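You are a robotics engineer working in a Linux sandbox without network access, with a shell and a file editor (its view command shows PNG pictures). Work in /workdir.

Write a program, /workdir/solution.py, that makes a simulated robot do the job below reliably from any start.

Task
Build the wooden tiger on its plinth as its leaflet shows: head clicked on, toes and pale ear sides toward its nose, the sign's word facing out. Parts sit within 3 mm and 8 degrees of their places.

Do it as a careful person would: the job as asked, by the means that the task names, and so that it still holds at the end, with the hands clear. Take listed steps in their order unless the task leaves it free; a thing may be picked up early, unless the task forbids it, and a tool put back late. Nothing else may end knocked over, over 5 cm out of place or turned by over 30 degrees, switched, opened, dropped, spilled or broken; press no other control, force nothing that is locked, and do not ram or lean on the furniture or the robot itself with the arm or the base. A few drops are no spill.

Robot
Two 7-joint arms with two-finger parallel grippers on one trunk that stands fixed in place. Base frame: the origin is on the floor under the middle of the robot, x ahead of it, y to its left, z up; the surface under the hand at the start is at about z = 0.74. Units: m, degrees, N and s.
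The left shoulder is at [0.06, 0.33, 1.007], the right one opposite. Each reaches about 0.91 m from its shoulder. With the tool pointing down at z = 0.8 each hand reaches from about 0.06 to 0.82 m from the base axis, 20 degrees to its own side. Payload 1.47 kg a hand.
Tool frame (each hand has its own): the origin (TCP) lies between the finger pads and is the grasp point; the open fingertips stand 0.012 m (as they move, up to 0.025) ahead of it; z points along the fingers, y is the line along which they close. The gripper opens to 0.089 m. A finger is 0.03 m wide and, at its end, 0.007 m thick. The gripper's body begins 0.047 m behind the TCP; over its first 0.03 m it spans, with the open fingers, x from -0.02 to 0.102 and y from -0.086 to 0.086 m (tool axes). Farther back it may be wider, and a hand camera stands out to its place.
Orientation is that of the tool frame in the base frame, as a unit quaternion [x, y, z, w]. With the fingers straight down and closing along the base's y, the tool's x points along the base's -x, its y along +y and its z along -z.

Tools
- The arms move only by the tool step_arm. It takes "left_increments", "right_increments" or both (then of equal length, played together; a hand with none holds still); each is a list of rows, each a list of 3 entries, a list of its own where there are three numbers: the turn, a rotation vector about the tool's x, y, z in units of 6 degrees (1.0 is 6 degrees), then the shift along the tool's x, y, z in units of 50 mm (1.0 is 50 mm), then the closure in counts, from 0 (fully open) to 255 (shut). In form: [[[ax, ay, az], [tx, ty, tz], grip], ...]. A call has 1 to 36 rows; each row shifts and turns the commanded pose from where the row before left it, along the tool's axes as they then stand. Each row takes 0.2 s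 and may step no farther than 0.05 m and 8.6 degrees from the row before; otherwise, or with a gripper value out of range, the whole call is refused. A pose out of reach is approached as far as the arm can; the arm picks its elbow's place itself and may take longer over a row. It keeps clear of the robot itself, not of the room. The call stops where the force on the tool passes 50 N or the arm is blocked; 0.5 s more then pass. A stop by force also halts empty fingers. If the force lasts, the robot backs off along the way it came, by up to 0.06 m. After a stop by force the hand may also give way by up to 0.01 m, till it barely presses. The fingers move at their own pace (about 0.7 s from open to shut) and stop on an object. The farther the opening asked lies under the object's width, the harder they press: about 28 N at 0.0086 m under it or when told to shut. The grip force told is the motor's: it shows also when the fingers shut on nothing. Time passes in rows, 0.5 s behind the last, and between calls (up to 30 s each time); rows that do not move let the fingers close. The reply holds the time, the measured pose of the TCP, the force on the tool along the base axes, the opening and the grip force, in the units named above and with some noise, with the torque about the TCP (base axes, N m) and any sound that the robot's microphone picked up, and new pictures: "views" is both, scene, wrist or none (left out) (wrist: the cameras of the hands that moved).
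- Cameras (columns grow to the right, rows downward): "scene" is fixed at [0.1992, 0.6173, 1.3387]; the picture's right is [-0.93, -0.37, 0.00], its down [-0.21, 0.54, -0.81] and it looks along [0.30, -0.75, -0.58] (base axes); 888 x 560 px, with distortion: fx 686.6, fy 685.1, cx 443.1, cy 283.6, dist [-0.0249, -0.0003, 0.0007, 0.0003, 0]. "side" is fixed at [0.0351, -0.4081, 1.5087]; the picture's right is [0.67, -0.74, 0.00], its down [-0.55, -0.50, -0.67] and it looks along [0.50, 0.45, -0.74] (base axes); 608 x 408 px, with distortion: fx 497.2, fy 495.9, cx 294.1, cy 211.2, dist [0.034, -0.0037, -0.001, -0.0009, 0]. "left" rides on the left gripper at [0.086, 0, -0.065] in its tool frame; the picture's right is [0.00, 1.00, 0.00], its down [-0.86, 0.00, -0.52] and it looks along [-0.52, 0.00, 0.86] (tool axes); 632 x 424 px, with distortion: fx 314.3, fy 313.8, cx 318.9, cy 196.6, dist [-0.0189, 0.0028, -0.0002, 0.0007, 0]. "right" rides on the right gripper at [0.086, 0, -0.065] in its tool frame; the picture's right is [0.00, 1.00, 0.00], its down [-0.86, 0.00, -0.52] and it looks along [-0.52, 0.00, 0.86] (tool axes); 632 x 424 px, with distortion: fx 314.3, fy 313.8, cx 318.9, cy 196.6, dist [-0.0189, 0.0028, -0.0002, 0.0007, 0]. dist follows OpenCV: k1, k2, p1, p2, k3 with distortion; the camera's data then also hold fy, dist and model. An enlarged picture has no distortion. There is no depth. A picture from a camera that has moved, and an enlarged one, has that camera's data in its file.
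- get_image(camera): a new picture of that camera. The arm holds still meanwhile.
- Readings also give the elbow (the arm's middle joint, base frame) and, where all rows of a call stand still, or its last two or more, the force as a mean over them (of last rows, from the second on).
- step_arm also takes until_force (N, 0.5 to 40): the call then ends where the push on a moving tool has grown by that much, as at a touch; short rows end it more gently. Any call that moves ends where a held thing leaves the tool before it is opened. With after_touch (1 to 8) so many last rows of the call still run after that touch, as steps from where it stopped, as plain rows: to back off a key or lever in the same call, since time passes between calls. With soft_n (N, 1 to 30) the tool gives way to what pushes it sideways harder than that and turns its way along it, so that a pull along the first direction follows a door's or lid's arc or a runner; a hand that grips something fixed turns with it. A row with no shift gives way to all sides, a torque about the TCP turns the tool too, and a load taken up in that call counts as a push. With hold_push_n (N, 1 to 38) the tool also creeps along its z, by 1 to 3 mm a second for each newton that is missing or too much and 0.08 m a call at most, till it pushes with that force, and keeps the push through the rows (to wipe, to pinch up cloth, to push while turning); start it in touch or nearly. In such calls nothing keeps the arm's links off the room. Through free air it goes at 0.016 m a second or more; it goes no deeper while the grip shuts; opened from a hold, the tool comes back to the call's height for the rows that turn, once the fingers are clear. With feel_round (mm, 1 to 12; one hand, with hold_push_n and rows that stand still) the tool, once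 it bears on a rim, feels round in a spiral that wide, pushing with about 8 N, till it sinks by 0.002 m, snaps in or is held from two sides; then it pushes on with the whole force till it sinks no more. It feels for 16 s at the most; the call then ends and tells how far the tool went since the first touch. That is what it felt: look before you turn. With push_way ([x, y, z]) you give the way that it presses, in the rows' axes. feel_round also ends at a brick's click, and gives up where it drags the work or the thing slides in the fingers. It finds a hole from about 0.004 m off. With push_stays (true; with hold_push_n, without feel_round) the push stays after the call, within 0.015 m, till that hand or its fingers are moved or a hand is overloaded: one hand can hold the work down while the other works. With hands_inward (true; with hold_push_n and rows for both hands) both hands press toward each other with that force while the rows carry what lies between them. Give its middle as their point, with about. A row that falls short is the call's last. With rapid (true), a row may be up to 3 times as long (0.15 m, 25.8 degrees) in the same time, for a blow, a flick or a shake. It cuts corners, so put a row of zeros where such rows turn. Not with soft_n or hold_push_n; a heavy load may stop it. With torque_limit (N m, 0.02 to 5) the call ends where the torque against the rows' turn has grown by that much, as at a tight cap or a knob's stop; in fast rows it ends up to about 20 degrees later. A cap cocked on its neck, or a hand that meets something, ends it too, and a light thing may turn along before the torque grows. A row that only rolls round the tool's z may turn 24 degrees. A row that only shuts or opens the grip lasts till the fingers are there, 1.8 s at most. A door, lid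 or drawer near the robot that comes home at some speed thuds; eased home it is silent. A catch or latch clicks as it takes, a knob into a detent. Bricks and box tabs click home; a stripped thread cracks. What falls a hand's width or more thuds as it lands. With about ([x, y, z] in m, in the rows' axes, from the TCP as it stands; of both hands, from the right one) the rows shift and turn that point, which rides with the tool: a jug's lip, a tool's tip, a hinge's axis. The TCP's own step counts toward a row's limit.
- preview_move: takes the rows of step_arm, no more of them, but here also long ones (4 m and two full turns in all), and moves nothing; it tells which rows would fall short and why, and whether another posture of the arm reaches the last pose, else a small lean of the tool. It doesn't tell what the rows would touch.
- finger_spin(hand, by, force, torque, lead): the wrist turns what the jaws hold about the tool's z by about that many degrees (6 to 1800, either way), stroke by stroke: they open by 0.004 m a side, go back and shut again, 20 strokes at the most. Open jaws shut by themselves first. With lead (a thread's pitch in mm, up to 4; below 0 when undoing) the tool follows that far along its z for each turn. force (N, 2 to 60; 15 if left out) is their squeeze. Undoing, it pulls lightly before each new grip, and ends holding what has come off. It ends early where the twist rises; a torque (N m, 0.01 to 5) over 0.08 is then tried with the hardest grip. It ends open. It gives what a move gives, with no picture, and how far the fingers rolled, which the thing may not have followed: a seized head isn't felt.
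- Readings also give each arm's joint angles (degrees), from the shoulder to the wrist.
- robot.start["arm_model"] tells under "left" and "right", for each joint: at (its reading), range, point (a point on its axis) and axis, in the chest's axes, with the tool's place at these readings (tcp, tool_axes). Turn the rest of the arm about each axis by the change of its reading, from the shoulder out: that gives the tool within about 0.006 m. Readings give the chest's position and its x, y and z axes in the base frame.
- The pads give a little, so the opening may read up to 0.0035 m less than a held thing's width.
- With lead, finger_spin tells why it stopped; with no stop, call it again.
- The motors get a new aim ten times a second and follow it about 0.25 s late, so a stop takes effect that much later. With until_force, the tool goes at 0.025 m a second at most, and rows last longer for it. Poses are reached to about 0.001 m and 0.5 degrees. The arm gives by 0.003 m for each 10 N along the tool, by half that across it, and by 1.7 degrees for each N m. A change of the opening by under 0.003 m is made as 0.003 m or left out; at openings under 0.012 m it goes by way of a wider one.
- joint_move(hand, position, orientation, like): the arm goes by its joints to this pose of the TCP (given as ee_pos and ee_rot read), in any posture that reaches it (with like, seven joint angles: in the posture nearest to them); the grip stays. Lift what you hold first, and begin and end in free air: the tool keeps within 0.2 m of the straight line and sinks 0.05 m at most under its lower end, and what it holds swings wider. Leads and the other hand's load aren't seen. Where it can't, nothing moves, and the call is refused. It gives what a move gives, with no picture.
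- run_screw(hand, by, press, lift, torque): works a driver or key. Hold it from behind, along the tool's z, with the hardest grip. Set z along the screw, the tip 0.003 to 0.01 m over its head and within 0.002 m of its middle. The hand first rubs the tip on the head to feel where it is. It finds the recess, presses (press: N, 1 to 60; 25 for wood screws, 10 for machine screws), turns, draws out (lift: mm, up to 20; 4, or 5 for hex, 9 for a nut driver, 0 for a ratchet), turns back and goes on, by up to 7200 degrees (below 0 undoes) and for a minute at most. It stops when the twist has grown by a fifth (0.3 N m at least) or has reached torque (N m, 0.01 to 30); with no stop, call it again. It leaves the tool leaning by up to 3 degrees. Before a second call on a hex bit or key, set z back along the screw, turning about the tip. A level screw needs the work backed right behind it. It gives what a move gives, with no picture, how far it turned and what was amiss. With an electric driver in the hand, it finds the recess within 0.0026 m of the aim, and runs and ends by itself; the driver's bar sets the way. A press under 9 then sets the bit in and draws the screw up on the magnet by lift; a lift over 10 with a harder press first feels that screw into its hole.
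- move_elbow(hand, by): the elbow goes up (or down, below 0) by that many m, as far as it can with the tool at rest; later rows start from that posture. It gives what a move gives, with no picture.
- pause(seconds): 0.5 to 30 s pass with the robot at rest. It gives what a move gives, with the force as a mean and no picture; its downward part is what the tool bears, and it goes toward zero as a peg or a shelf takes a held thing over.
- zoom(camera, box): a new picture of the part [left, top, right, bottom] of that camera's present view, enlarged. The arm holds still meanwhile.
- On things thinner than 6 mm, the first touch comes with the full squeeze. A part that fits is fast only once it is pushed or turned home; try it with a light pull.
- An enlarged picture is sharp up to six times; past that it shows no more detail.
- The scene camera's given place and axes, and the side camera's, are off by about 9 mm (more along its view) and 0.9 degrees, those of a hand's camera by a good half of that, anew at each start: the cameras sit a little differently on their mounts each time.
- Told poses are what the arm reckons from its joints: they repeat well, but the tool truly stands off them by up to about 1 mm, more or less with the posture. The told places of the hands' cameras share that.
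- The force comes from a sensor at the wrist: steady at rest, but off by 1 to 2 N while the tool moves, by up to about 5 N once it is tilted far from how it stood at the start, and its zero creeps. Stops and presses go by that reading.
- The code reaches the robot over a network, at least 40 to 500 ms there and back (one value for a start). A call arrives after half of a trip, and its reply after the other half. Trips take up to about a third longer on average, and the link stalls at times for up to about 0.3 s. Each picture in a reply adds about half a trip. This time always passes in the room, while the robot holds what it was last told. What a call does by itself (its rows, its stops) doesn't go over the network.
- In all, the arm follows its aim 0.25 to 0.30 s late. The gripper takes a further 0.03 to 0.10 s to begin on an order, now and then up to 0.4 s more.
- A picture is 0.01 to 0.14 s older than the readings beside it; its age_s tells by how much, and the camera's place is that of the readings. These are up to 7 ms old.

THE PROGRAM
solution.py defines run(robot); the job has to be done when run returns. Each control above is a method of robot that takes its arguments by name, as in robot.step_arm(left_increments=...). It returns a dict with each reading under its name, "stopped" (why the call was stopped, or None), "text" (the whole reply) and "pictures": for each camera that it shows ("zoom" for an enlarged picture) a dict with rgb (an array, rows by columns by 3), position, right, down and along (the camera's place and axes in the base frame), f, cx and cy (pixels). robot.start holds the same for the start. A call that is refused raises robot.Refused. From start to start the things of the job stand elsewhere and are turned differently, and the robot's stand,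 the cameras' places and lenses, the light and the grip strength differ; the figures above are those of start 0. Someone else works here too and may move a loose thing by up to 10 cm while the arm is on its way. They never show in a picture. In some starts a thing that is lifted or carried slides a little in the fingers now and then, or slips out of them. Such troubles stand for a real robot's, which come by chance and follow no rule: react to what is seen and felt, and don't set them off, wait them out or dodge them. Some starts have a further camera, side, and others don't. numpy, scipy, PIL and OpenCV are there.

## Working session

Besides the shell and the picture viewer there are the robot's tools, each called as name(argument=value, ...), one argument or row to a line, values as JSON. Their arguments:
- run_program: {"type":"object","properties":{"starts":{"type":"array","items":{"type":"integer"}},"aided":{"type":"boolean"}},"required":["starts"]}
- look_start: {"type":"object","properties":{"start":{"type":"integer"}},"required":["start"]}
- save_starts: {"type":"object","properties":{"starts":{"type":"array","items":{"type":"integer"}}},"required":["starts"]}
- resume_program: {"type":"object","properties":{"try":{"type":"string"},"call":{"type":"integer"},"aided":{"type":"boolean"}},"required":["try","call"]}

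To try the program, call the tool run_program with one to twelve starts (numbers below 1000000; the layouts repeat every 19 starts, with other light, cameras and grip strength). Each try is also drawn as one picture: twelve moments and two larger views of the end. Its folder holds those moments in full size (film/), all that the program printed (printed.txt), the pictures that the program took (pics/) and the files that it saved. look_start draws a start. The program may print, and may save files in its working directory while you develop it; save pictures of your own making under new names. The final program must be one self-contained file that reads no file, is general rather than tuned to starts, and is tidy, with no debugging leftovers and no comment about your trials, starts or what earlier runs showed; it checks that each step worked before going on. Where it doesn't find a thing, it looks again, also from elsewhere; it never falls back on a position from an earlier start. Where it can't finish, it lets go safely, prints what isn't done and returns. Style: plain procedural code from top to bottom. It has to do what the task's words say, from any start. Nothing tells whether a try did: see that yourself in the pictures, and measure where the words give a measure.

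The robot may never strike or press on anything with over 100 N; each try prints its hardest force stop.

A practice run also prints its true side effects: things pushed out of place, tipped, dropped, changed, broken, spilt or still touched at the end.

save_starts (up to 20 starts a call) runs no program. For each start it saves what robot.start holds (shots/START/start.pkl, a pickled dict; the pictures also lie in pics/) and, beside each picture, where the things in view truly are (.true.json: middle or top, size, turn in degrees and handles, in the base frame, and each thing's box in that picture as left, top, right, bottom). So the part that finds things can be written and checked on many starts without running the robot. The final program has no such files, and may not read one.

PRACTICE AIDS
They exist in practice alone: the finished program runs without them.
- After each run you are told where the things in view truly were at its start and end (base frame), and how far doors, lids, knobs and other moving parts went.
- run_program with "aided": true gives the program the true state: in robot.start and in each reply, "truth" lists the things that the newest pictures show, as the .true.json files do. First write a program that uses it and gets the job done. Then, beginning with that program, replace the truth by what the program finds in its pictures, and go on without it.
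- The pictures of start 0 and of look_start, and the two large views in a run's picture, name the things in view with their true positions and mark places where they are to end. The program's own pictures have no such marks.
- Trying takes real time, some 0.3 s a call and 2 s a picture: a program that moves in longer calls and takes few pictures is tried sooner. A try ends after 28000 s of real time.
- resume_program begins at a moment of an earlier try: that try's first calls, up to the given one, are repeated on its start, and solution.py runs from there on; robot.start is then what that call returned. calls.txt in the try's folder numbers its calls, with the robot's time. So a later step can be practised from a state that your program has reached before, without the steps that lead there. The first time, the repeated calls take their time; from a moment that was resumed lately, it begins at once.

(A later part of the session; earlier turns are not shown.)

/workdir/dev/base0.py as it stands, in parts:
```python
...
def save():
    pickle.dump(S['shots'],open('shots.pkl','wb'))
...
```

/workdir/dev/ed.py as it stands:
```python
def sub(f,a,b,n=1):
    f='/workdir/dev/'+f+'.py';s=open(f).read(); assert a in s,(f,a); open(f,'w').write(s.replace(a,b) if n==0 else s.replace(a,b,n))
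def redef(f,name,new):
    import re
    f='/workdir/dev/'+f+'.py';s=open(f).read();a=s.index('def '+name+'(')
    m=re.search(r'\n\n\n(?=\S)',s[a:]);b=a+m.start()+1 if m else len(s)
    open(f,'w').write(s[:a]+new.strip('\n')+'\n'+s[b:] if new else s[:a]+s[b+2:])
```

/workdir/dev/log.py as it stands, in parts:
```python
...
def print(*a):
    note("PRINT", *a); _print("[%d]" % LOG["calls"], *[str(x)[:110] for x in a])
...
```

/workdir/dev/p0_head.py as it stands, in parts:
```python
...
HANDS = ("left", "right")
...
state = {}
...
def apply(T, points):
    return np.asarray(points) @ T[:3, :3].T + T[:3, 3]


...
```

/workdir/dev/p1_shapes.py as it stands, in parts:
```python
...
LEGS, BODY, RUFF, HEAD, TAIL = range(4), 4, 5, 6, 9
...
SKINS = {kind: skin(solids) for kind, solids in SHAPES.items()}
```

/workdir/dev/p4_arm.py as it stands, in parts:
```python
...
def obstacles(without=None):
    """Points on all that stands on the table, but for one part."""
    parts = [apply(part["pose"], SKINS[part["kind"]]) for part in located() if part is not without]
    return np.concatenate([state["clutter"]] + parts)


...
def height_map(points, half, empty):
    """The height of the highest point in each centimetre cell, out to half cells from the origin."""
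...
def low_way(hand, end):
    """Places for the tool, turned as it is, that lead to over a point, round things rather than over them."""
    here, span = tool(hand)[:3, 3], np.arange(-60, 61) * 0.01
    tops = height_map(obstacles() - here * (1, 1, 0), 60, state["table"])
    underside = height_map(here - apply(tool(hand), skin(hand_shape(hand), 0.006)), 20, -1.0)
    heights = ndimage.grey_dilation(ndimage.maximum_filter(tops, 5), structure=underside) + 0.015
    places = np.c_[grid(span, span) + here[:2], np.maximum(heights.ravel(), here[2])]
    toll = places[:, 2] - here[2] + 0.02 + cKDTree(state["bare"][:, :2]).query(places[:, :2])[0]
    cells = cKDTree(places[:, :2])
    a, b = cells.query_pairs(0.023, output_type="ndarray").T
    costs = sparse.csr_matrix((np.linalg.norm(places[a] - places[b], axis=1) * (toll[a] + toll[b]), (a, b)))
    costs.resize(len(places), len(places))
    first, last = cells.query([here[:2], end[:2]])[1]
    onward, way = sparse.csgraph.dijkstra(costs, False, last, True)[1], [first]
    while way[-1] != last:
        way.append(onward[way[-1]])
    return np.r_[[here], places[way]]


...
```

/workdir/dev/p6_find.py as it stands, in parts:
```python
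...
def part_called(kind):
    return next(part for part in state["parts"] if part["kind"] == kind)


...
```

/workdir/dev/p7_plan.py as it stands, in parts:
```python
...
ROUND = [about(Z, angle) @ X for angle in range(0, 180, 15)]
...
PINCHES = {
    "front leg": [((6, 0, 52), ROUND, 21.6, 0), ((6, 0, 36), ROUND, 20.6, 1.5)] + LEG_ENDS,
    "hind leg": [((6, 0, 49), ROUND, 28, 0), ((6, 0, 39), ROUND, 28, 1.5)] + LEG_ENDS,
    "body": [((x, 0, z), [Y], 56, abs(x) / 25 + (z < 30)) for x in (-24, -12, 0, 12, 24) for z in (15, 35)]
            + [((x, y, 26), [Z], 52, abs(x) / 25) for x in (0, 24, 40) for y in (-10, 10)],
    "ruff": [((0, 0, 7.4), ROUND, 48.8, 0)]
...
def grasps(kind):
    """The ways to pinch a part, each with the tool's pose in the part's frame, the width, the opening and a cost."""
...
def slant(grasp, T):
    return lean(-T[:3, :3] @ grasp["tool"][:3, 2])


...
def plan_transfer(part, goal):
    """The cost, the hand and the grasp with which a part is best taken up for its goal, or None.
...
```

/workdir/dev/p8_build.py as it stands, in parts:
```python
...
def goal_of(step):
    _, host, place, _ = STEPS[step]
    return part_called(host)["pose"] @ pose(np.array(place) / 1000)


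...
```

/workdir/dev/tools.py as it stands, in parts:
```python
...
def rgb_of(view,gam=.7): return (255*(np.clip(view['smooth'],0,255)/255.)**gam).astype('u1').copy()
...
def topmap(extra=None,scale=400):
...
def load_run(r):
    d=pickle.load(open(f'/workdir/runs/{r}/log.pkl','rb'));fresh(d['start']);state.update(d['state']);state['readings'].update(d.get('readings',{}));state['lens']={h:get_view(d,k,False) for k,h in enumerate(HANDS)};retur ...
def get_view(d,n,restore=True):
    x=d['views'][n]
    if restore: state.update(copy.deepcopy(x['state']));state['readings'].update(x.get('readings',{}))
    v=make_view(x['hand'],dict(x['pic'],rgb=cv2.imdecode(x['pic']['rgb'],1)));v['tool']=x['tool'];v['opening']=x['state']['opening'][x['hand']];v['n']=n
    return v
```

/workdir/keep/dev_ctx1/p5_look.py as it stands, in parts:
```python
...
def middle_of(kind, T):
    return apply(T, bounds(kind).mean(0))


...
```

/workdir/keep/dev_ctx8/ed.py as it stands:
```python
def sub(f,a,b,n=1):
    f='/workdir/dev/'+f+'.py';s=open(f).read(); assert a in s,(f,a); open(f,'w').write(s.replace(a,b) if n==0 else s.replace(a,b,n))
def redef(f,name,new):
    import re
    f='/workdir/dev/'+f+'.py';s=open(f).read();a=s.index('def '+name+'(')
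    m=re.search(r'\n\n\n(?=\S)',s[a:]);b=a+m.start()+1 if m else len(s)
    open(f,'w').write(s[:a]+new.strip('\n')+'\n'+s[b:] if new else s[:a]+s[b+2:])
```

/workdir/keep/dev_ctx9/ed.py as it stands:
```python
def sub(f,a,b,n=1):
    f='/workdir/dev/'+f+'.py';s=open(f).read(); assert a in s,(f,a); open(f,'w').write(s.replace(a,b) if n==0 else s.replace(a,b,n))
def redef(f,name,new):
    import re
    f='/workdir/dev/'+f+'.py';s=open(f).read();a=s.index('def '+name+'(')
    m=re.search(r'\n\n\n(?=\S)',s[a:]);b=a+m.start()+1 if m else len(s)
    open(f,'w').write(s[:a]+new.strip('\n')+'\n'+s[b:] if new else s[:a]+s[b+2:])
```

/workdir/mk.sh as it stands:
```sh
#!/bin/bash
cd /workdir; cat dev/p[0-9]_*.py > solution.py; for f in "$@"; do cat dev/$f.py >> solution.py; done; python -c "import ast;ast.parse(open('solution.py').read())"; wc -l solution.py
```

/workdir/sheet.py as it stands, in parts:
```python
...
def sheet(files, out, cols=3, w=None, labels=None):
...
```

View /workdir/pics/a.png

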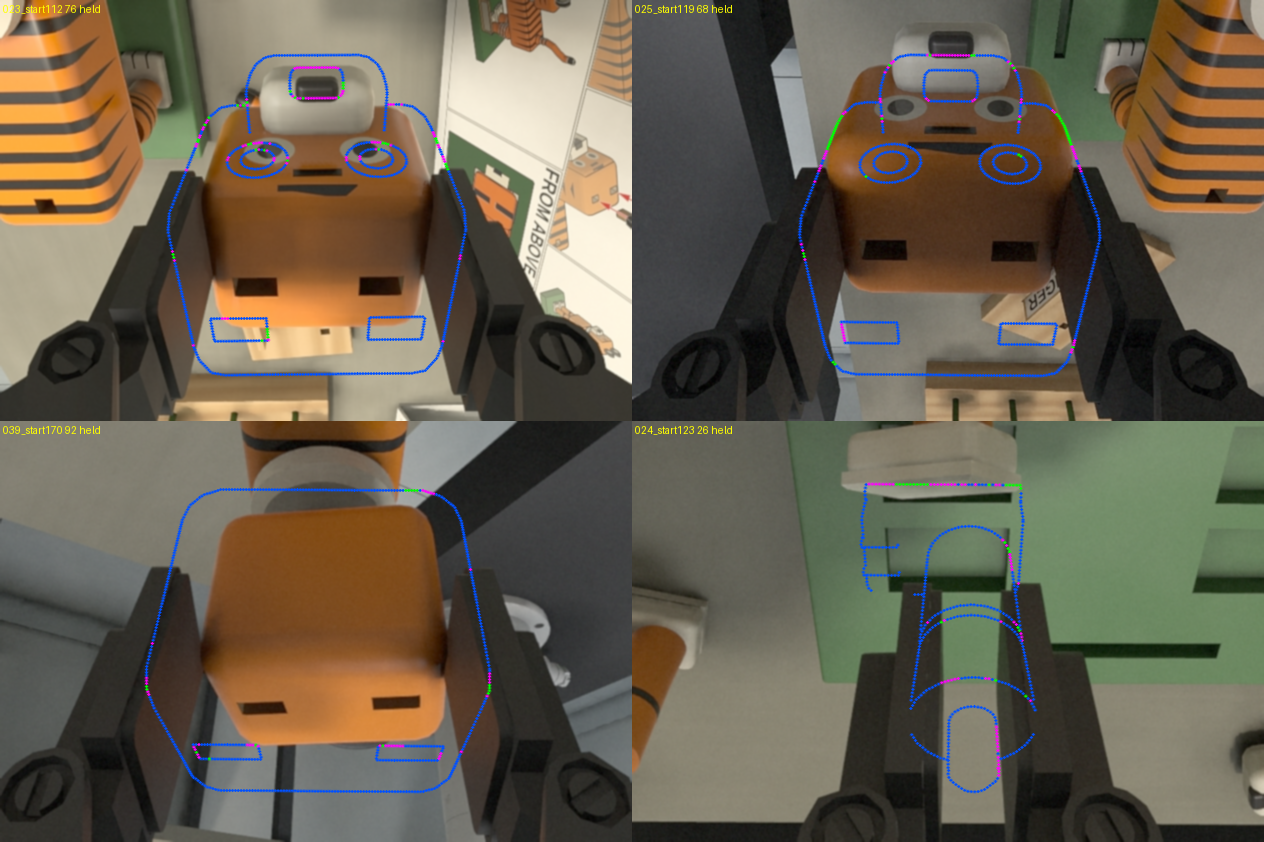

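```bash
cd /workdir; cat dev/p7_plan.py; tail -14 runs/046_start197/log.txt | cut -c1-200; ls runs/046_start197/film
```

```text
# ---------------------------------------------------------------- choosing grasps

# Where the pads may pinch a part: the middle (mm), the lines along which they may close,
# the width there (mm) and a cost for being second choice.
ROUND = [about(Z, angle) @ X for angle in range(0, 180, 15)]
LEG_ENDS = [((0, 0, 8), [Y], 24, 1.5), ((0, 0, 8), [X], 36, 1.5), ((6, 0, 64), ROUND, 8, 2), ((6, 0, 34.5), [Z], 69, 3)]
PINCHES = {
    "front leg": [((6, 0, 52), ROUND, 21.6, 0), ((6, 0, 36), ROUND, 20.6, 1.5)] + LEG_ENDS,
    "hind leg": [((6, 0, 49), ROUND, 28, 0), ((6, 0, 39), ROUND, 28, 1.5)] + LEG_ENDS,
    "body": [((x, 0, z), [Y], 56, abs(x) / 25 + (z < 30)) for x in (-24, -12, 0, 12, 24) for z in (15, 35)]
            + [((x, y, 26), [Z], 52, abs(x) / 25) for x in (0, 24, 40) for y in (-10, 10)],
    "ruff": [((0, 0, 7.4), ROUND, 48.8, 0)]
            + [(centre, [Z], 14.8, 1) for centre in ring(14, (0, 0, 7.4))[::2]],
    "head": [((0, 0, z), [Y], 56, cost) for z, cost in ((29, 0), (36, 0.5), (12, 1))]
            + [((6, y, 23), [Z], 46, 0.5) for y in (-12, 12)] + [((0, y, 33), [X], 50, 1.5) for y in (-12, 0, 12)],
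    "ear": [((0, 0, 27), [X], 7.8, 0), ((0, 0, 22.6), [Y], 22.6, 1), ((0, 0, 1.5), [Y], 10, 1),
            ((0, 0, 1.5), [X], 6, 1), ((0, 0, 17), [Z], 33.9, 1.5)],
    "tail": [((0, 0, 15), [X], 15.9, 0), ((2.2, 0, 34.5), [about(Y, 13) @ X], 15.6, 1), ((17, 0, 69), [Y], 12, 0),
             ((20, 0, 81), ROUND[::2], 12, 1.5), ((0, 0, 15), ROUND[1:], 15.9, 1)],
    "sign": [((0, 0, 27), [X], 70, 0), ((0, 0, 17), [X], 70, 1)] + [((x, 0, 24), [Y], 6, 0.5) for x in (-20, 0, 20)]
            + [((x, 0, 17), [Z], 34, 0.5) for x in (-32, -20, 0, 20, 32)],
}
STAND_OFF = 0.075  # how far from a grasp the hand stops to look


@functools.lru_cache(2)
def grasps(kind):
    """The ways to pinch a part, each with the tool's pose in the part's frame, the width, the opening and a cost."""
    found, downs = [], np.array([-T[2, :3] for T in rest_poses(kind)])
    depths = (13, 8, 4.5) + {"ear": (1.6,), "sign": (1.6,), "tail": (3,)}.get(kind, ())
    for pinch, (centre, lines, width, cost) in enumerate(PINCHES[kind]):
        for line, flip, angle in itertools.product(lines, (1, -1), range(0, 360, 15)):
            along = about(line, angle) @ unit(np.cross(line, X if line[2] > 0.9 else Z))
            axes = np.c_[np.cross(flip * line, along), flip * line, along]
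            down = downs[(downs @ along).argmax()]
            if down @ along > 0.97:
                axes = turn(np.cross(along, down)) @ axes
            for depth, side, spread in itertools.product(depths, (0, -8, 8), (14, 7, 4)):
                origin = np.array(centre) / 1000 + axes @ (side / 1000, 0, depth / 1000 - fingertip(width / 1000))
                found.append({"tool": pose(origin, axes), "pinch": pinch, "width": width / 1000,
                              "opening": min((width + spread) / 1000, OPEN),
                              "cost": cost + (13 - depth) / 22 + (depth < 2) + abs(side) / 16 + (2 - spread / 7) ** 2})
    return found


def closes_cleanly(kind, grasp):
    """Whether the hand closes on a part only where it is meant to."""
    if "clean" not in grasp:
        points = apply(inverse(grasp["tool"]), SKINS[kind])
        grasp["clean"] = (distance_to(finger_shape(grasp["width"]), points).min() > -0.0006
                         and distance_to(PALM, points).min() > 0.006)
    return grasp["clean"]


def slant(grasp, T):
    return lean(-T[:3, :3] @ grasp["tool"][:3, 2])


def crowding(kind, grasp, T, way, points):
    """Cost of how near the hand comes to things at a grasp and on its way out; infinite if it is too near."""
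    if not closes_cleanly(kind, grasp):
        return np.inf
    G, own = T @ grasp["tool"], apply(T, SKINS[kind])
    fingers, palm = clearance(finger_shape(grasp["width"]), G, points, 0.01), 0.03
    if fingers < 0.0012:
        return np.inf
    points = np.r_[points, own]
    for back in (0, 0.012, 0.035, STAND_OFF):
        fingers = min(fingers, clearance(finger_shape(grasp["opening"]), shifted(G, way * back), points, 0.01))
        palm = min(palm, clearance(PALM, shifted(G, way * back), points, 0.03))
        if fingers < 0.0012 or palm < 0.004:
            return np.inf
    return 3 * max(0, 1 - fingers / 0.005) ** 2 + 4 * (1 - palm / 0.03) ** 2


def strain(hand, G, way, points, spare=0.03):
    """Cost of the arm's posture at a tool pose; infinite unless it can back off from there with reach to spare."""
    angles = posture(hand, G)
    if angles is None or posture(hand, shifted(G, way * (STAND_OFF + spare)), angles) is None:
        return np.inf
    room = arm_clearance(hand, angles, points)
    cramped = max(0, angles[3] - 155) / 20 + max(0, 70 - angles[3]) / 30 + max(0, abs(angles[6]) - 150) / 20
    return np.inf if room < 0.005 else max(0, 1 - room / 0.04) + cramped + abs(angles[2]) / 60


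def cheapest(options, further, count=1):
    """The best of some (cost, option) pairs once a further cost, which is slow to work out, is added."""
    best = []
    for cost, option in sorted(options, key=lambda pair: pair[0]):
        if len(best) == count and cost >= best[-1][0]:
            break
        cost += further(option)
        if cost < np.inf:
            best = sorted(best + [(cost, option)], key=lambda pair: pair[0])[:count]
    return best


def lifted_out(kind, T):
    """A pose, raised out of the table or a base where a picture's error has put it a little way in."""
    depths = [-distance_to(SHAPES[part["kind"]], apply(inverse(part["pose"]) @ T, SKINS[kind])).min()
              for part in located() if part["kind"] in BASES]
    sunk = [depth for depth in depths if depth < 0.003] + [state["table"] - outline_of(kind, T)[:, 2].min()]
    return shifted(T, max(0, *sunk) * Z)


def station(kind, T, without=None, spare=0.03):
    """A function that gives the cost of a hand's grasp on a part that rests at T."""
    points, T = obstacles(without), lifted_out(kind, T)
    near = points[np.linalg.norm(points - middle_of(kind, T), axis=1) < 0.3]
    far, known = thinned(points, 0.02), {}

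    def cost(hand, grasp):
        if id(grasp) not in known:
            known[id(grasp)] = crowding(kind, grasp, T, Z, near)
        return known[id(grasp)] + (known[id(grasp)] < np.inf and strain(hand, T @ grasp["tool"], Z, far, spare))
    return cost


def upright_grasps(kind, T, hands):
    """(cost, (hand, grasp)) pairs for the grasps that come from above on a part at T."""
    return [(grasp["cost"] + (angle / 25) ** 1.5 + 0.1 * (T[1, 3] * side_of(hand) < 0), (hand, grasp))
            for grasp in grasps(kind) if (angle := slant(grasp, T)) < 48 for hand in hands]


def varied_grasps(kind, T, hand, cost):
    """The few best (cost, (hand, grasp)) pairs for each place at which a part at T can be pinched."""
    options = upright_grasps(kind, T, [hand])
    groups = [[pair for pair in options if pair[1][1]["pinch"] == pinch] for pinch in range(len(PINCHES[kind]))]
    count = max(8, 70 // len(groups))
    return [pair for group in groups for pair in cheapest(group, lambda option: cost(*option), count)]


def passing_cost(kind, given, taken):
    """Cost of two hands holding a part at once, of the one coming and of the other going."""
    aloft, cost = pose(2 * Z), 0.0
    for moving, staying in ((taken, given), (given, taken)):
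        if "skin" not in staying:
            staying["skin"] = apply(aloft @ staying["tool"], skin(finger_shape(staying["width"]) + PALM, 0.004))
        cost += crowding(kind, moving, aloft, -moving["tool"][:3, 2], staying["skin"])
        if cost == np.inf:
            break
    return cost


def meeting(kind, giver, given, taken):
    """The best (cost, pose) at which a part can pass from one hand to the other, or None."""
    first, second = given["tool"][:3], taken["tool"][:3]
    across = unit(first[:, 2] - second[:, 2])
    along = first[:, 2] + second[:, 2] - 0.1 * (first[:, 0] + second[:, 0])
    along = unit(along - across * (along @ across) + 1e-6 * np.cross(across, first[:, 1] + first[:, 0]))
    inward = -side_of(giver) * Y
    level = np.c_[-Z, inward, np.cross(-Z, inward)] @ np.c_[along, across, np.cross(along, across)].T
    points, options = thinned(obstacles(), 0.012), []
    for x, y, z, yaw, tilt in grid((0.36, 0.46), (-0.12, 0, 0.12), (0.1, 0.17, 0.27), (-25, 0, 25), (-70, -35, 0, 30)):
        R = about(Z, yaw) @ about(Y, tilt) @ level
        T = pose((x, y, state["table"] + z) - R @ bounds(kind).mean(0), R)
        options.append((abs(y) * 2 + z * 3 + 2 * edge_risk((x, y)) + abs(yaw) / 80 + abs(tilt) / 100, T))

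    def further(T):
        cost, balls = 0.0, []
        for hand, grasp in ((giver, given), (other(giver), taken)):
            G = T @ grasp["tool"]
            solids = PALM + finger_shape(grasp["opening"])
            if min(clearance(solids, shifted(G, -back * G[:3, 2]), points) for back in (0, STAND_OFF)) < 0.035:
                return np.inf
            cost += strain(hand, G, -G[:3, 2], points)
            if cost == np.inf:
                return cost
            balls.append(arm_balls(hand, posture(hand, G)))
        return cost if cKDTree(balls[0]).query(balls[1])[0].min() > 0.16 else np.inf
    return next(iter(cheapest(options, further)), None)


def plan_passing(kind, givers, goal):
    """The best way to bring a part to its goal by way of the other hand, from (cost, (hand, grasp)) pairs.

    Gives the cost, the giving hand, its grasp, the other hand's grasp and the pose where they meet, or None.
    """
    at_goal, options = station(kind, goal), []
    for hand in {hand for _, (hand, _) in givers}:
        takers = varied_grasps(kind, goal, other(hand), at_goal)
        options += [(cost + more, (hand, given, taken))
                    for cost, (giver, given) in givers for more, (_, taken) in takers
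                    if giver == hand and given["tool"][:3, 2] @ taken["tool"][:3, 2] < 0.4]
    plans = []
    for cost, (hand, given, taken) in cheapest(options, lambda option: passing_cost(kind, *option[1:]), 4):
        place = meeting(kind, hand, given, taken)
        if place:
            plans.append((cost + place[0], hand, given, taken, place[1]))
    return min(plans, key=lambda plan: plan[0], default=None)


def plan_transfer(part, goal):
    """The cost, the hand and the grasp with which a part is best taken up for its goal, or None.

    It goes there directly or by way of the other hand. Failing that, or with no goal, it is only moved.
    """
    kind, T = part["kind"], part["pose"]
    at_rest, plans = station(kind, T, part), []
    if goal is not None:
        at_goal = station(kind, goal, part)
        direct = [(cost + (slant(grasp, goal) / 25) ** 1.5, (hand, grasp))
                  for cost, (hand, grasp) in upright_grasps(kind, T, HANDS)
                  if slant(grasp, T) < 40 and slant(grasp, goal) < 48]
        best = cheapest(direct, lambda option: (cost := at_goal(*option)) + (cost < np.inf and at_rest(*option)))
        plans = [(cost, *option) for cost, option in best]
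    if not plans or plans[0][0] > 9:
        givers = [pair for hand in HANDS for pair in varied_grasps(kind, T, hand, at_rest)]
        plans += [(cost + 14, *option) for cost, option in givers]
        passing = goal is not None and plan_passing(kind, givers, goal)
        if passing:
            plans.append((passing[0] + 4, *passing[1:3]))
    return min(plans, key=lambda plan: plan[0], default=None)


def plan_setting_down(hand, grasp, kind):
    """A pose on a free piece of the table at which a held part can be left, or None."""
    points, reach = obstacles(), size_of(kind) / 2
    spots = state["bare"][::3]
    room = cKDTree(points[:, :2]).query(spots[:, :2])[0] - reach
    costs = 60 * np.maximum(0, 0.06 - room) + 3 * np.linalg.norm(spots[:, :2] - (0.45, 0.15 * side_of(hand)), axis=1)
    as_held = pose(axes=Rotation.align_vectors([-Z], [grasp["tool"][:3, 2]])[0].as_matrix())
    as_held = shifted(as_held, -apply(as_held, corners(SHAPES[kind]))[:, 2].min() * Z)
    options = [(costs[k] + (slant(grasp, rest) / 25) ** 1.5 + 4 * (rest is as_held),
                pose(spots[k], about(Z, yaw)) @ rest)
               for rest in rest_poses(kind) + [as_held] if slant(grasp, rest) < 50
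               for k in np.argsort(costs)[:60] if room[k] > 0.01 for yaw in range(0, 360, 45)]
    solids, points = PALM + finger_shape(grasp["opening"]), thinned(points)

    def further(T):
        room = min(clearance(solids, shifted(T @ grasp["tool"], lift * Z), points) for lift in (0.012, STAND_OFF))
        return np.inf if room < 0.008 else strain(hand, T @ grasp["tool"], Z, points)
    return next((T for _, T in cheapest(options, further)), None)
[709 1428s]   confirm ear 7 [272] (1.6 -0.8 -0.8)(-2.1 -0.6 1.2) 0.76/185 0.51/281 
[711 1434s]   confirm head 6 [273] (0.3 -0.2 0.2)(-0.0 0.1 -0.3) 0.94/453 
[711 1434s]   plan tail None cpu 4
[711 1434s] PRINT Taking stock, since there is no way to take up the tail.
[733 1482s]   confirm plinth None [282] (0.1 -0.6 0.7)(-0.1 0.2 0.1) 0.63/1420 0.33/1351 
[735 1490s]   confirm stand None [283] (0.9 -0.1 0.3)(-0.1 -0.0 -0.0) 0.92/771 0.74/810 
[737 1493s]   confirm tail None [284] (-0.3 0.0 -0.5)(0.2 0.0 -0.0) 0.95/356 
[739 1498s]   confirm sign None [285] (-0.6 0.2 0.1)(-0.3 -0.1 -0.1) 0.99/803 0.99/803 
[741 1500s]   confirm ear 8 [286] (-2.5 1.9 -0.3)(2.2 0.2 1.6) 0.95/277 0.94/159 
[742 1500s]   confirm ear 7 [287] (-2.0 0.9 -0.3)(2.0 -0.3 -1.3) 0.94/285 0.93/187 
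[744 1508s]   confirm head 6 [288] (-0.9 0.6 -0.7)(0.7 -0.1 0.1) 0.94/403 
[744 1508s]   plan tail None cpu 4
[744 1508s] PRINT Taking stock, since there is no way to take up the tail.
[745 1517s] PRINT Not put on: tail, sign.
00_0s.png
01_49s.png
02_110s.png
03_162s.png
04_229s.png
05_321s.png
06_511s.png
07_720s.png
08_898s.png
09_1055s.png
10_1303s.png
11_1517s.png
```

```bash
cd /workdir; export OMP_NUM_THREADS=1; grep -n -E "tail" runs/046_start197/log.txt | cut -c1-220 | head -20; cat dev/env.py; sed -n 1,60p dev/tools.py
```

```text
7:[30 50s] identify tail [15] 8 (542 -216 784) yaw -96 0.10 393 rival tail 0.06 408 rejected
14:[41 90s] identify tail [22] 21 (518 -269 744) yaw -84 0.98 581 rival tail 0.37 333 OK
146:[268 463s]   confirm tail None [89] GONE 0.36/69 
153:[282 481s] identify tail [96] 8 (551 -237 784) yaw 122 0.15 456 rival tail 0.13 468 rejected
154:[286 511s] search (467 -90 763) r 70 [97, 98] True ['head 0.89', 'tail 0.52', 'head 0.89'] [('head', '(470 -82 760)', '(0.01 0.03 1.00)')]
155:[288 535s] search (461 -97 762) r 35 [99] False ['tail 0.11'] []
156:[292 554s] search (529 -301 746) r 35 [100, 101] True ['tail 0.90', 'tail 0.94'] [('tail', '(527 -300 745)', '(-0.06 1.00 -0.01)')]
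210:[381 709s]   plan tail None cpu 6
211:[381 709s] PRINT Taking stock, since there is no way to take up the tail.
214:[407 768s]   confirm tail None [134] (0.0 -0.2 -0.3)(-2.2 0.2 0.2) 0.97/365 
219:[414 789s]   plan tail None cpu 4
220:[414 789s] PRINT Taking stock, since there is no way to take up the tail.
223:[440 846s]   confirm tail None [149] (-0.4 0.3 -0.5)(-0.2 0.1 -0.0) 0.93/360 
228:[447 862s]   plan tail None cpu 4
229:[447 862s] PRINT Taking stock, since there is no way to take up the tail.
232:[473 919s]   confirm tail None [164] (0.2 -0.3 0.2)(-0.5 -0.1 0.0) 0.97/364 
237:[480 932s]   plan tail None cpu 4
238:[480 932s] PRINT Taking stock, since there is no way to take up the tail.
241:[506 987s]   confirm tail None [179] (-0.5 0.0 -0.0)(0.1 0.1 -0.0) 0.94/349 
246:[513 1002s]   plan tail None cpu 4
import pickle,sys,os,time
MODS=globals().get('MODS',sorted(f[:-3] for f in os.listdir('/workdir/dev') if f[0]=='p' and f[1].isdigit()))
for f in MODS: exec(compile(open(f'/workdir/dev/{f}.py').read(),f+'.py','exec'))
exec(open('/workdir/dev/tools.py').read())
NAMES={'tiger plinth':'plinth','front leg':'front leg','hind leg':'hind leg','tiger body':'body','neck ruff':'ruff','tiger head':'head','tiger ear':'ear','tiger tail':'tail','name sign':'sign','parts stand':'stand'}
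KINDS=('plinth','stand','front leg','front leg','hind leg','hind leg','body','ruff','head','ear','ear','tail','sign')
def tpose(t):
    k=NAMES[t['name']];R=about(Z,t['yaw']);b=bounds(k).mean(0);c=np.array(t['centre'])
    return pose(np.r_[(c-R@b)[:2],t['foot_top_z'][0]],R)
def fresh(st):
    state.clear()
    state.update(readings=dict(st),offset={h:np.eye(4) for h in HANDS},counts={h:0 for h in HANDS},opening={h:.0889 for h in HANDS},camera={h:CAMERA.copy() for h in HANDS},
      load={h:None for h in HANDS},table=.74,mishaps=0,parts=[dict(kind=k,pose=None,step=None) for k in KINDS],clutter=np.zeros((0,3)),chest=pose(st['chest position'],np.array(st['chest axes']).T),
      arm={h:{k:np.array(v,float) for k,v in st['arm_model'][h].items()} for h in HANDS})
def survey_data(s):
    d=loadshots('006_start%d'%s);fresh(d['start'])
    V=[dict(make_view(x['hand'],x['pic']),tag=x['tag']) for x in d['shots'] if x['tag']=='survey']
    state['lens']={v['hand']:{k:v[k] for k in('hand','f','centre','size')} for v in V}
    T={}
    for t in d['start']['truth']+sum([x['truth'] for x in d['shots']],[]):
        if t['name'] in NAMES: T[(t['name'],tuple(np.round(t['centre'],2)))]=t
    return V,list(T.values())
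STARTS=[0,1,2,3,4,5,7,9,10,13,14,17]
import pickle,sys,os,time,glob,copy
sys.path.insert(0,'/workdir')
from sheet import sheet
import truth as TR
np.set_printoptions(precision=2,suppress=True,linewidth=170)
def rgb_of(view,gam=.7): return (255*(np.clip(view['smooth'],0,255)/255.)**gam).astype('u1').copy()
def overlay(view,items,others=[],gam=.7):
    im=rgb_of(view,gam)
    for solids,T in items:
        pl,ways,off,w=edge_offsets(view,solids,T,others,0.0008)
        px=project(view,pl)[0]
        for p,o,ww in zip(px,off,w):
            c=(0,255,0) if ww>.3 and abs(o)<.0003 else (255,0,255) if ww>.3 else (0,80,255)
            cv2.circle(im,tuple((p*16).astype(int)),14,c,-1,cv2.LINE_AA,4)
    return im
def loadshots(r): return pickle.load(open(f'/workdir/runs/{r}/shots.pkl','rb'))
def desc(T): return np.r_[T[:3,3]*1e3,Rotation.from_matrix(T[:3,:3]).as_euler('ZYX',degrees=True)]
def topmap(extra=None,scale=400):
    im=np.zeros((int(1.0*scale),int(1.3*scale),3),'u1')+30
    def put(P,col):
        for p in P[np.argsort(P[:,2])]:
            cv2.circle(im,(int((.65-p[1])*scale),int((1.05-p[0])*scale)),2,col(p),-1)
    put(state['clutter'],lambda p:tuple(int(c) for c in cv2.applyColorMap(np.uint8([[np.clip((p[2]-.74)/.3*255,0,255)]]),cv2.COLORMAP_JET)[0,0][::-1]))
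    for part in state['parts']:
        if part['pose'] is not None: put(apply(part['pose'],SKINS[part['kind']][::5]),lambda p:(230,230,230))
    return im
def load_run(r):
    d=pickle.load(open(f'/workdir/runs/{r}/log.pkl','rb'));fresh(d['start']);state.update(d['state']);state['readings'].update(d.get('readings',{}));state['lens']={h:get_view(d,k,False) for k,h in enumerate(HANDS)};return d
def get_view(d,n,restore=True):
    x=d['views'][n]
    if restore: state.update(copy.deepcopy(x['state']));state['readings'].update(x.get('readings',{}))
    v=make_view(x['hand'],dict(x['pic'],rgb=cv2.imdecode(x['pic']['rgb'],1)));v['tool']=x['tool'];v['opening']=x['state']['opening'][x['hand']];v['n']=n
    return v
```

```bash
cd /workdir; export OMP_NUM_THREADS=1; cat > /tmp/q.py <<'EOF'
exec(open('/workdir/dev/env.py').read())
d=load_run('046_start197'); state['bare']=d['state']['bare']
tail=part_called('tail'); T=tail['pose']
P=apply(T,SKINS['tail'])
c=state['clutter']; dist=cKDTree(c).query(P)[0]
print('nearest clutter',dist.min(), 'stand', cKDTree(apply(part_called('stand')['pose'],SKINS['stand'])).query(P)[0].min())
near=c[np.linalg.norm(c[:,:2]-middle_of('tail',T)[:2],axis=1)<.1]; print(len(near), near[:,2].max())
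from PIL import Image
im=topmap(scale=900); Image.fromarray(im[300:750,550:1150]).save('/workdir/pics/t.png')
sheet([rgb_of(get_view(d,n,False)) for n in (101,134,284)]+[im[330:754,538:1170]],'/workdir/pics/a.png',2,632,['101','134','284','map'])
keep=state['clutter']
for name,cl in (('no clutter',np.zeros((0,3))),):
    state['clutter']=cl
    r=plan_transfer(tail,goal_of(TAIL)); print(name, r and (r[0],r[1],r[2]['tool'][:3,3]))
EOF
python /tmp/q.py; grep -n "def map_clutter" -A48 dev/p5_look.py dev/p6_find.py | cut -d- -f3- | cut -c1-130
```

```text
nearest clutter 0.05734593542664158 stand 0.0009016192854104636
331 0.9884945375736344
no clutter None
dev/p6_find.py:175:def map_clutter(views):
    """Note the table's top, and points on what else stands about: coloured things, and leaflets that lean away."""
    axes = [np.arange(0.1, 1.0, 0.01), np.arange(-0.65, 0.65, 0.01), state["table"] + np.arange(0, 0.28, 0.01)]
    points, shape = grid(*axes), [len(axis) for axis in axes]
    known = [(body, part["pose"]) for part in located() for body in SHAPES[part["kind"]]]
    clear, coloured, count = np.zeros((3, *shape), int)
    for view in views:
        rows, columns, seen = (values.reshape(shape) for values in pixels_of(view, points))
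        masks, explained = colour_masks(view), covering(view, known, 9)
        clear += seen & (masks["bare"] | explained)[rows, columns]
        coloured += seen & (masks["coloured"] & ~explained)[rows, columns]
        count += seen
    patches = ndimage.label(ndimage.binary_opening((clear >= np.maximum(0.7 * count, 2))[:, :, 0], iterations=2))[0]
    table = patches == np.bincount(patches[patches > 0], minlength=1).argmax()
    inland = ndimage.distance_transform_cdt(np.pad(ndimage.binary_fill_holes(table), 1), "taxicab")[1:-1, 1:-1]
    state["bare"] = points.reshape(*shape, 3)[inland > 6, 0]
    state["midst"] = cKDTree(points.reshape(*shape, 3)[inland >= min(13, inland.max()), 0, :2])
    hidden = np.maximum.accumulate(table, 0) & (clear[:, :, 0] == 0)
    leaflets = ndimage.binary_dilation(ndimage.binary_opening(hidden, np.ones((8, 14))), iterations=4, mask=hidden)
    leaflets = ndimage.binary_closing(leaflets, np.ones((1, 15)))
    taken = (coloured >= np.maximum(0.8 * count, 2)) & (clear == 0)
    taken[ndimage.binary_dilation(leaflets, iterations=2)] = False
    taken = ndimage.binary_propagation(taken & (np.arange(shape[2]) == 0), np.ones((3, 3, 3)), taken)
    for k in range(shape[2]):
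        taken[k // 2:, :, k] |= leaflets[:shape[0] - k // 2]
    state["clutter"] = points[(taken & ~ndimage.binary_erosion(taken)).ravel()]


def survey(variant):
    """Whole pictures of the table from both hands. Each variant looks from other places."""
    views = []
    for hand in HANDS:
        park(other(hand))
        if not state["load"][hand]:
            set_fingers(hand, OPEN)
        side = side_of(hand)
        for (x, y, z), yaw, pitch in SURVEY:
            place = (x, y * side * (1 + 0.12 * variant) + 0.04, z + 0.02 * variant)
            G = pose(place, downward((yaw + 30 * variant) * side, pitch))
            if posture(hand, G) is not None:
                travel(hand, G)
                views.append(snap(hand))
    return views


def part_called(kind):
    return next(part for part in state["parts"] if part["kind"] == kind)
```

View /workdir/pics/a.png

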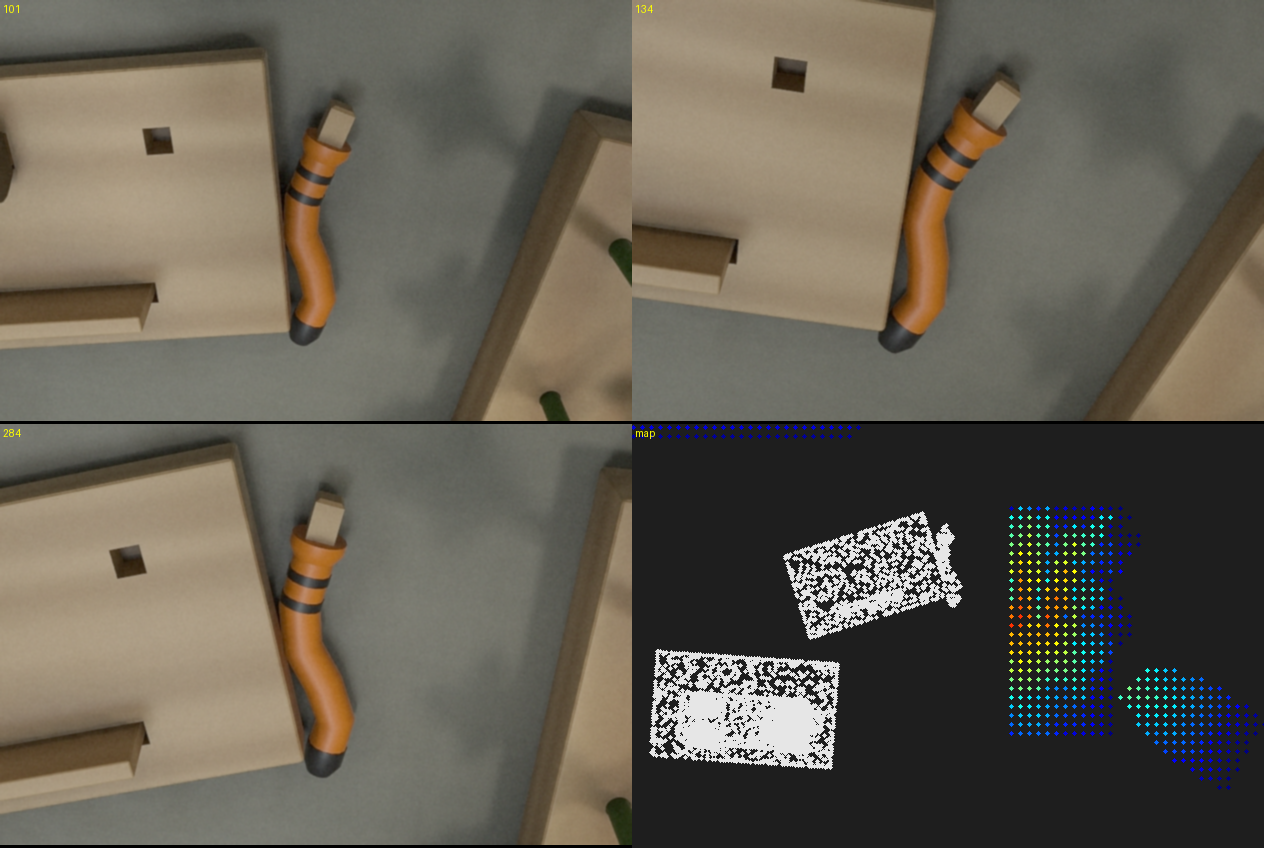

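```bash
cd /workdir; export OMP_NUM_THREADS=1; grep -n -i -B1 -A6 '"tail"' dev/p1_shapes.py | cut -c1-140; cat > /tmp/q.py <<'EOF'
exec(open('/workdir/dev/env.py').read())
d=load_run('046_start197'); state['bare']=d['state']['bare']; state['midst']=cKDTree(state['bare'][:,:2])
tail=part_called('tail'); T=tail['pose']
base=list(PINCHES['tail'])
for extra in ([((0,0,4),[X],8,3)],[((0,0,3),[X,Y],8,3)]):
    PINCHES['tail']=base+extra; grasps.cache_clear()
    t=time.time(); r=plan_transfer(tail,goal_of(TAIL)); print(extra, r and (r[0],r[1],r[2]['tool'][:3,3],r[2]['pinch'],slant(r[2],T)),time.time()-t)
    keep=state['clutter']; state['clutter']=np.zeros((0,3))
    r=plan_transfer(tail,goal_of(TAIL)); print(' no clutter', r and (r[0],r[1],r[2]['tool'][:3,3],r[2]['pinch'],slant(r[2],T)))
    state['clutter']=keep
EOF
python /tmp/q.py
```

```text
137-    "ear": ear_shape(),
138:    "tail": tail_shape(),
139-    "sign": sign_shape(),
140-}
141-# The leaflet's steps: the part, what it goes onto, its place there (mm) and how far it sinks in (mm).
142-STEPS = [
143-    ("front leg", "plinth", (-56.2, 32, 14), 7),
144-    ("front leg", "plinth", (-56.2, -2.1, 14), 7),
--
151-    ("ear", "head", (4, -15.5, 36), 10),
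152:    ("tail", "body", (54.3, 0, 40), 12),
153-    ("sign", "plinth", (0, -41, 14), 7),
154-]
155-LEGS, BODY, RUFF, HEAD, TAIL = range(4), 4, 5, 6, 9
156-
157-
158-def corners(solids):
--
180-        return [nudged(np.eye(4), np.r_[0 * Z, angle * Z], 0.006 * X) for angle in np.radians(range(0, 360, 30))]
181:    axes = {"head": [], "tail": [], "ruff": [X], "sign": [Z, X, Y], "body": [Z, X, Y]}.get(kind, [Z])
182-    centre = 0.026 * Z if kind == "body" else bounds(kind).mean(0) * Z
183-    return [nudged(np.eye(4), np.r_[0 * Z, np.pi * axis], centre) for axis in [0 * Z] + axes]
184-
185-
186-def distance_to(solids, points):
187-    """Distance of points from a shape, negative inside, and a little short near its corners."""
[((0, 0, 4), [array([1., 0., 0.])], 8, 3)] None 7.647320747375488
 no clutter None
[((0, 0, 3), [array([1., 0., 0.]), array([0., 1., 0.])], 8, 3)] (np.float64(19.23843145343708), 'right', array([ 0.  ,  0.02, -0.01]), 5, np.float64(44.119865064875725)) 16.065105199813843
 no clutter (np.float64(16.91876433035756), 'right', array([ 0.  ,  0.02, -0.01]), 5, np.float64(44.119865064875725))
```

```bash
cd /workdir; export OMP_NUM_THREADS=1; grep -n -A12 'def tail_shape' dev/p1_shapes.py | cut -c1-140; cat dev/p2_hand.py | sed -n 1,45p; cat > /tmp/q.py <<'EOF'
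exec(open('/workdir/dev/env.py').read())
d=load_run('046_start197'); state['bare']=d['state']['bare']; state['midst']=cKDTree(state['bare'][:,:2])
tail=part_called('tail'); T=tail['pose']; print(T)
EOF
python /tmp/q.py
```

```text
110:def tail_shape():
111-    root = turned([(12, 7.95, "orange"), (15.2, 7.95, "orange"), (18.4, 6, "orange"), (22, 6, "black"),
112-                   (25, 6, "orange"), (30, 6, "black"), (33, 6, None)])
113-    path = [(0, 33, 0), (0, 33.9, 9), (4.06, 46.1, 30), (13.35, 56.5, 38), (20, 67.2, 18), (20, 76, 0)]
114-    rings = [ring(6, [x, 0, z], about(Y, tilt)) for x, z, tilt in path]
115-    bend = [solid(np.r_[a, b], "orange") for a, b in zip(rings, rings[1:])]
116-    tip = turned([(76, 6, "black"), (82.6, 6, "black"), (86.6, 3.75, None)], 20)
117-    return [tenon(8, 8, 12, "wood")] + root + bend + tip
118-
119-
120-def sign_shape():
121-    plate = solid(np.r_[box((-35, 35), (-3, 3), (2, 34), 0.8), tenon(70, 6, 2.6, None)["points"] * 1000], "wood")
122-    word = spot(grid((-31.1, 31.1), [-3], (14.3, 32.2)), Y, "white")


def fingertip(gap):
    """How far the fingertips stand ahead of the TCP at this opening."""
    return np.sqrt(0.055 ** 2 - (gap / 2 - 0.0089) ** 2) - 0.030


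def pad_shape(gap):
    """The two fingers' plates and their rubber faces, in the tool frame."""
    solids = []
    for width, inner, outer, short in ((15.5, 2, 7, 0), (15, 0, 2, 0.8)):
        tip, angles = fingertip(gap) * 1000 - short, np.radians([0, 30, 60, 90])
        rim = np.r_[[[width, tip - 40]], np.c_[width - 3 + 3 * np.cos(angles), tip - 3 + 3 * np.sin(angles)]]
        points = np.array([(x * side, gap * 500 + y, z) for x, z in rim for side in (-1, 1) for y in (inner, outer)])
        solids += [solid(points * (1, side, 1), "black") for side in (-1, 1)]
    return solids


@functools.lru_cache(64)
def finger_shape(gap):
    """Both fingers with their links, in the tool frame."""
    tip, half = fingertip(gap) * 1000, gap * 500
    angle = np.arcsin((half - 8.9) / 55)
    elbow_y, elbow_z = 35 + 52 * np.sin(angle + 0.5), -82 + 52 * np.cos(angle + 0.5)
    pad = np.r_[grid((-15.5, 15.5), (half, half + 7), (tip - 42, tip - 2)),
                grid((-13.5, 13.5), (half, half + 7), [tip])]
    back = grid((-8.5, 8.5), (half + 7, half + 13.5), (tip - 42, tip - 8))
    link = np.r_[grid((-14, 14), (half + 2, half + 18), (tip - 52, tip - 41)),
                 grid((-8, 8), [elbow_y + 3], (elbow_z - 6, elbow_z + 9)), grid((-14, 14), (12, 45), [-75])]
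    return [solid(points * (1, side, 1), "black") for points in (pad, back, link) for side in (-1, 1)]


# The gripper's body and flange, the box on its back, and the camera on its stalk.
PALM = [solid(points, "black") for points in (
    np.r_[box((-22, 22), (-49, 49), [-46]), box((-29, 29), (-51, 51), [-70]), ring(39, [0, 0, -145])],
    np.r_[ring(39, [0, 0, -145]), ring(40, [0, 0, -200])],
    box((-56, -25), (-16, 16), (-114, -78)),
    box((-11, 11), (-11, 11), (-23, 1)) @ about(Y, -31).T + (86, 0, -65),
    box((-5, 5), (-5, 5), (-80, 0)) @ about(Y, 58).T + (90, 0, -80),
)]
CAMERA = pose((0.086, 0, -0.065), about(Y, -31.1) @ about(Z, 90))
OPEN = 0.0889
[[-0.16 -0.02 -0.99  0.57]
 [-0.99 -0.01  0.16 -0.3 ]
 [-0.01  1.   -0.02  0.74]
 [ 0.    0.    0.    1.  ]]
```

```bash
cd /workdir/dev; export OMP_NUM_THREADS=1 OPENBLAS_NUM_THREADS=1; cat > /tmp/q.py <<'EOF'
exec(open('/workdir/dev/env.py').read())
for run in sys.argv[1:]:
    d=load_run(run); cl=state['clutter']
    lines=open(f'/workdir/runs/{run}/log.txt').read().split('\n')
    c=int([l for l in lines if 'plan tail' in l][0][1:].split()[0])
    n=max(k for k,v in enumerate(d['views']) if v['call']<=c); get_view(d,n)
    state['load']=dict.fromkeys(HANDS)
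    for p in state['parts']:
        if p['kind']=='ear' and p['step'] is None and p['pose'] is None: pass
    state['clutter']=cl; state['bare']=d['state']['bare']; state['midst']=cKDTree(state['bare'][:,:2])
    tail=part_called('tail'); t=time.process_time()
    r=plan_transfer(tail,goal_of(TAIL)); print(run, r and ('%.2f'%r[0],r[1],r[2]['tool'][:3,3]*1e3,r[2]['pinch'],round(slant(r[2],tail['pose']))),'%.0fs'%(time.process_time()-t))
EOF
A="046_start203 046_start208 046_start212 039_start170 039_start171"; B="039_start172 039_start174 038_start166 030_start150 030_start152"
python /tmp/q.py $A > /tmp/a1 & python /tmp/q.py $B > /tmp/a2; wait; cat /tmp/a1 /tmp/a2
PYTHONPATH=. python - <<'EOF'
from ed import *
sub('p7_plan','((0, 0, 15), ROUND[1:], 15.9, 1)],','((0, 0, 15), ROUND[1:], 15.9, 1), ((0, 0, 3), [X, Y], 8, 4)],')
sub('p7_plan','max(8, 70 // len(groups))','max(8, 84 // len(groups))')
sub('p4_arm','''    """Places for the tool, turned as it is, that lead to over a point, round things rather than over them."""
''','''    """Places for the tool, turned as it is, that lead to over a point, round things rather than over them.

    Things count as higher than they are, since the held part may slide down in the fingers on the way.
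    """
''')
sub('p4_arm','tops = height_map(obstacles() - here * (1, 1, 0), 60,','tops = height_map(obstacles() - here * (1, 1, 0) + 0.02 * Z, 60,')
EOF
echo after; python /tmp/q.py $A > /tmp/a1 & python /tmp/q.py $B > /tmp/a2; wait; cat /tmp/a1 /tmp/a2
```

```text
046_start203 ('6.56', 'right', array([ 4.37, 21.47, 13.08]), 0, 2) 17s
046_start208 ('5.43', 'left', array([ 4.07, 20.  , 13.21]), 0, 1) 10s
046_start212 ('5.55', 'left', array([ 4.37, 21.47, 13.08]), 0, 0) 9s
039_start170 ('5.49', 'left', array([ 4.37, 21.47, 13.08]), 0, 1) 9s
039_start171 ('4.85', 'right', array([ 4.07, 20.  , 13.21]), 0, 0) 6s
039_start172 ('6.09', 'right', array([ 4.44, 22.17, 21.04]), 0, 1) 16s
039_start174 ('5.54', 'left', array([ 4.37, 21.47, 13.08]), 0, 0) 9s
038_start166 ('5.14', 'right', array([ 4.07, 20.  , 13.21]), 0, 1) 12s
030_start150 ('6.17', 'right', array([ 4.14, 20.7 , 21.18]), 0, 3) 12s
030_start152 ('4.91', 'right', array([ 4.37, 21.47, 13.08]), 0, 1) 6s
after
046_start203 ('6.56', 'right', array([ 4.37, 21.47, 13.08]), 0, 2) 18s
046_start208 ('5.43', 'left', array([ 4.07, 20.  , 13.21]), 0, 1) 10s
046_start212 ('5.55', 'left', array([ 4.37, 21.47, 13.08]), 0, 0) 10s
039_start170 ('5.49', 'left', array([ 4.37, 21.47, 13.08]), 0, 1) 10s
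039_start171 ('4.85', 'right', array([ 4.07, 20.  , 13.21]), 0, 0) 7s
039_start172 ('6.09', 'right', array([ 4.44, 22.17, 21.04]), 0, 1) 16s
039_start174 ('5.54', 'left', array([ 4.37, 21.47, 13.08]), 0, 0) 10s
038_start166 ('5.14', 'right', array([ 4.07, 20.  , 13.21]), 0, 1) 13s
030_start150 ('6.17', 'right', array([ 4.14, 20.7 , 21.18]), 0, 3) 13s
030_start152 ('4.91', 'right', array([ 4.37, 21.47, 13.08]), 0, 1) 7s
```

```bash
cd /workdir; ./mk.sh; awk 'length>120{print FILENAME": "FNR}' solution.py; python -m pyflakes solution.py 2>&1 | head; cp solution.py keep/solution_final3.py
```

```text
2308 solution.py
python3.13: No module named pyflakes
```

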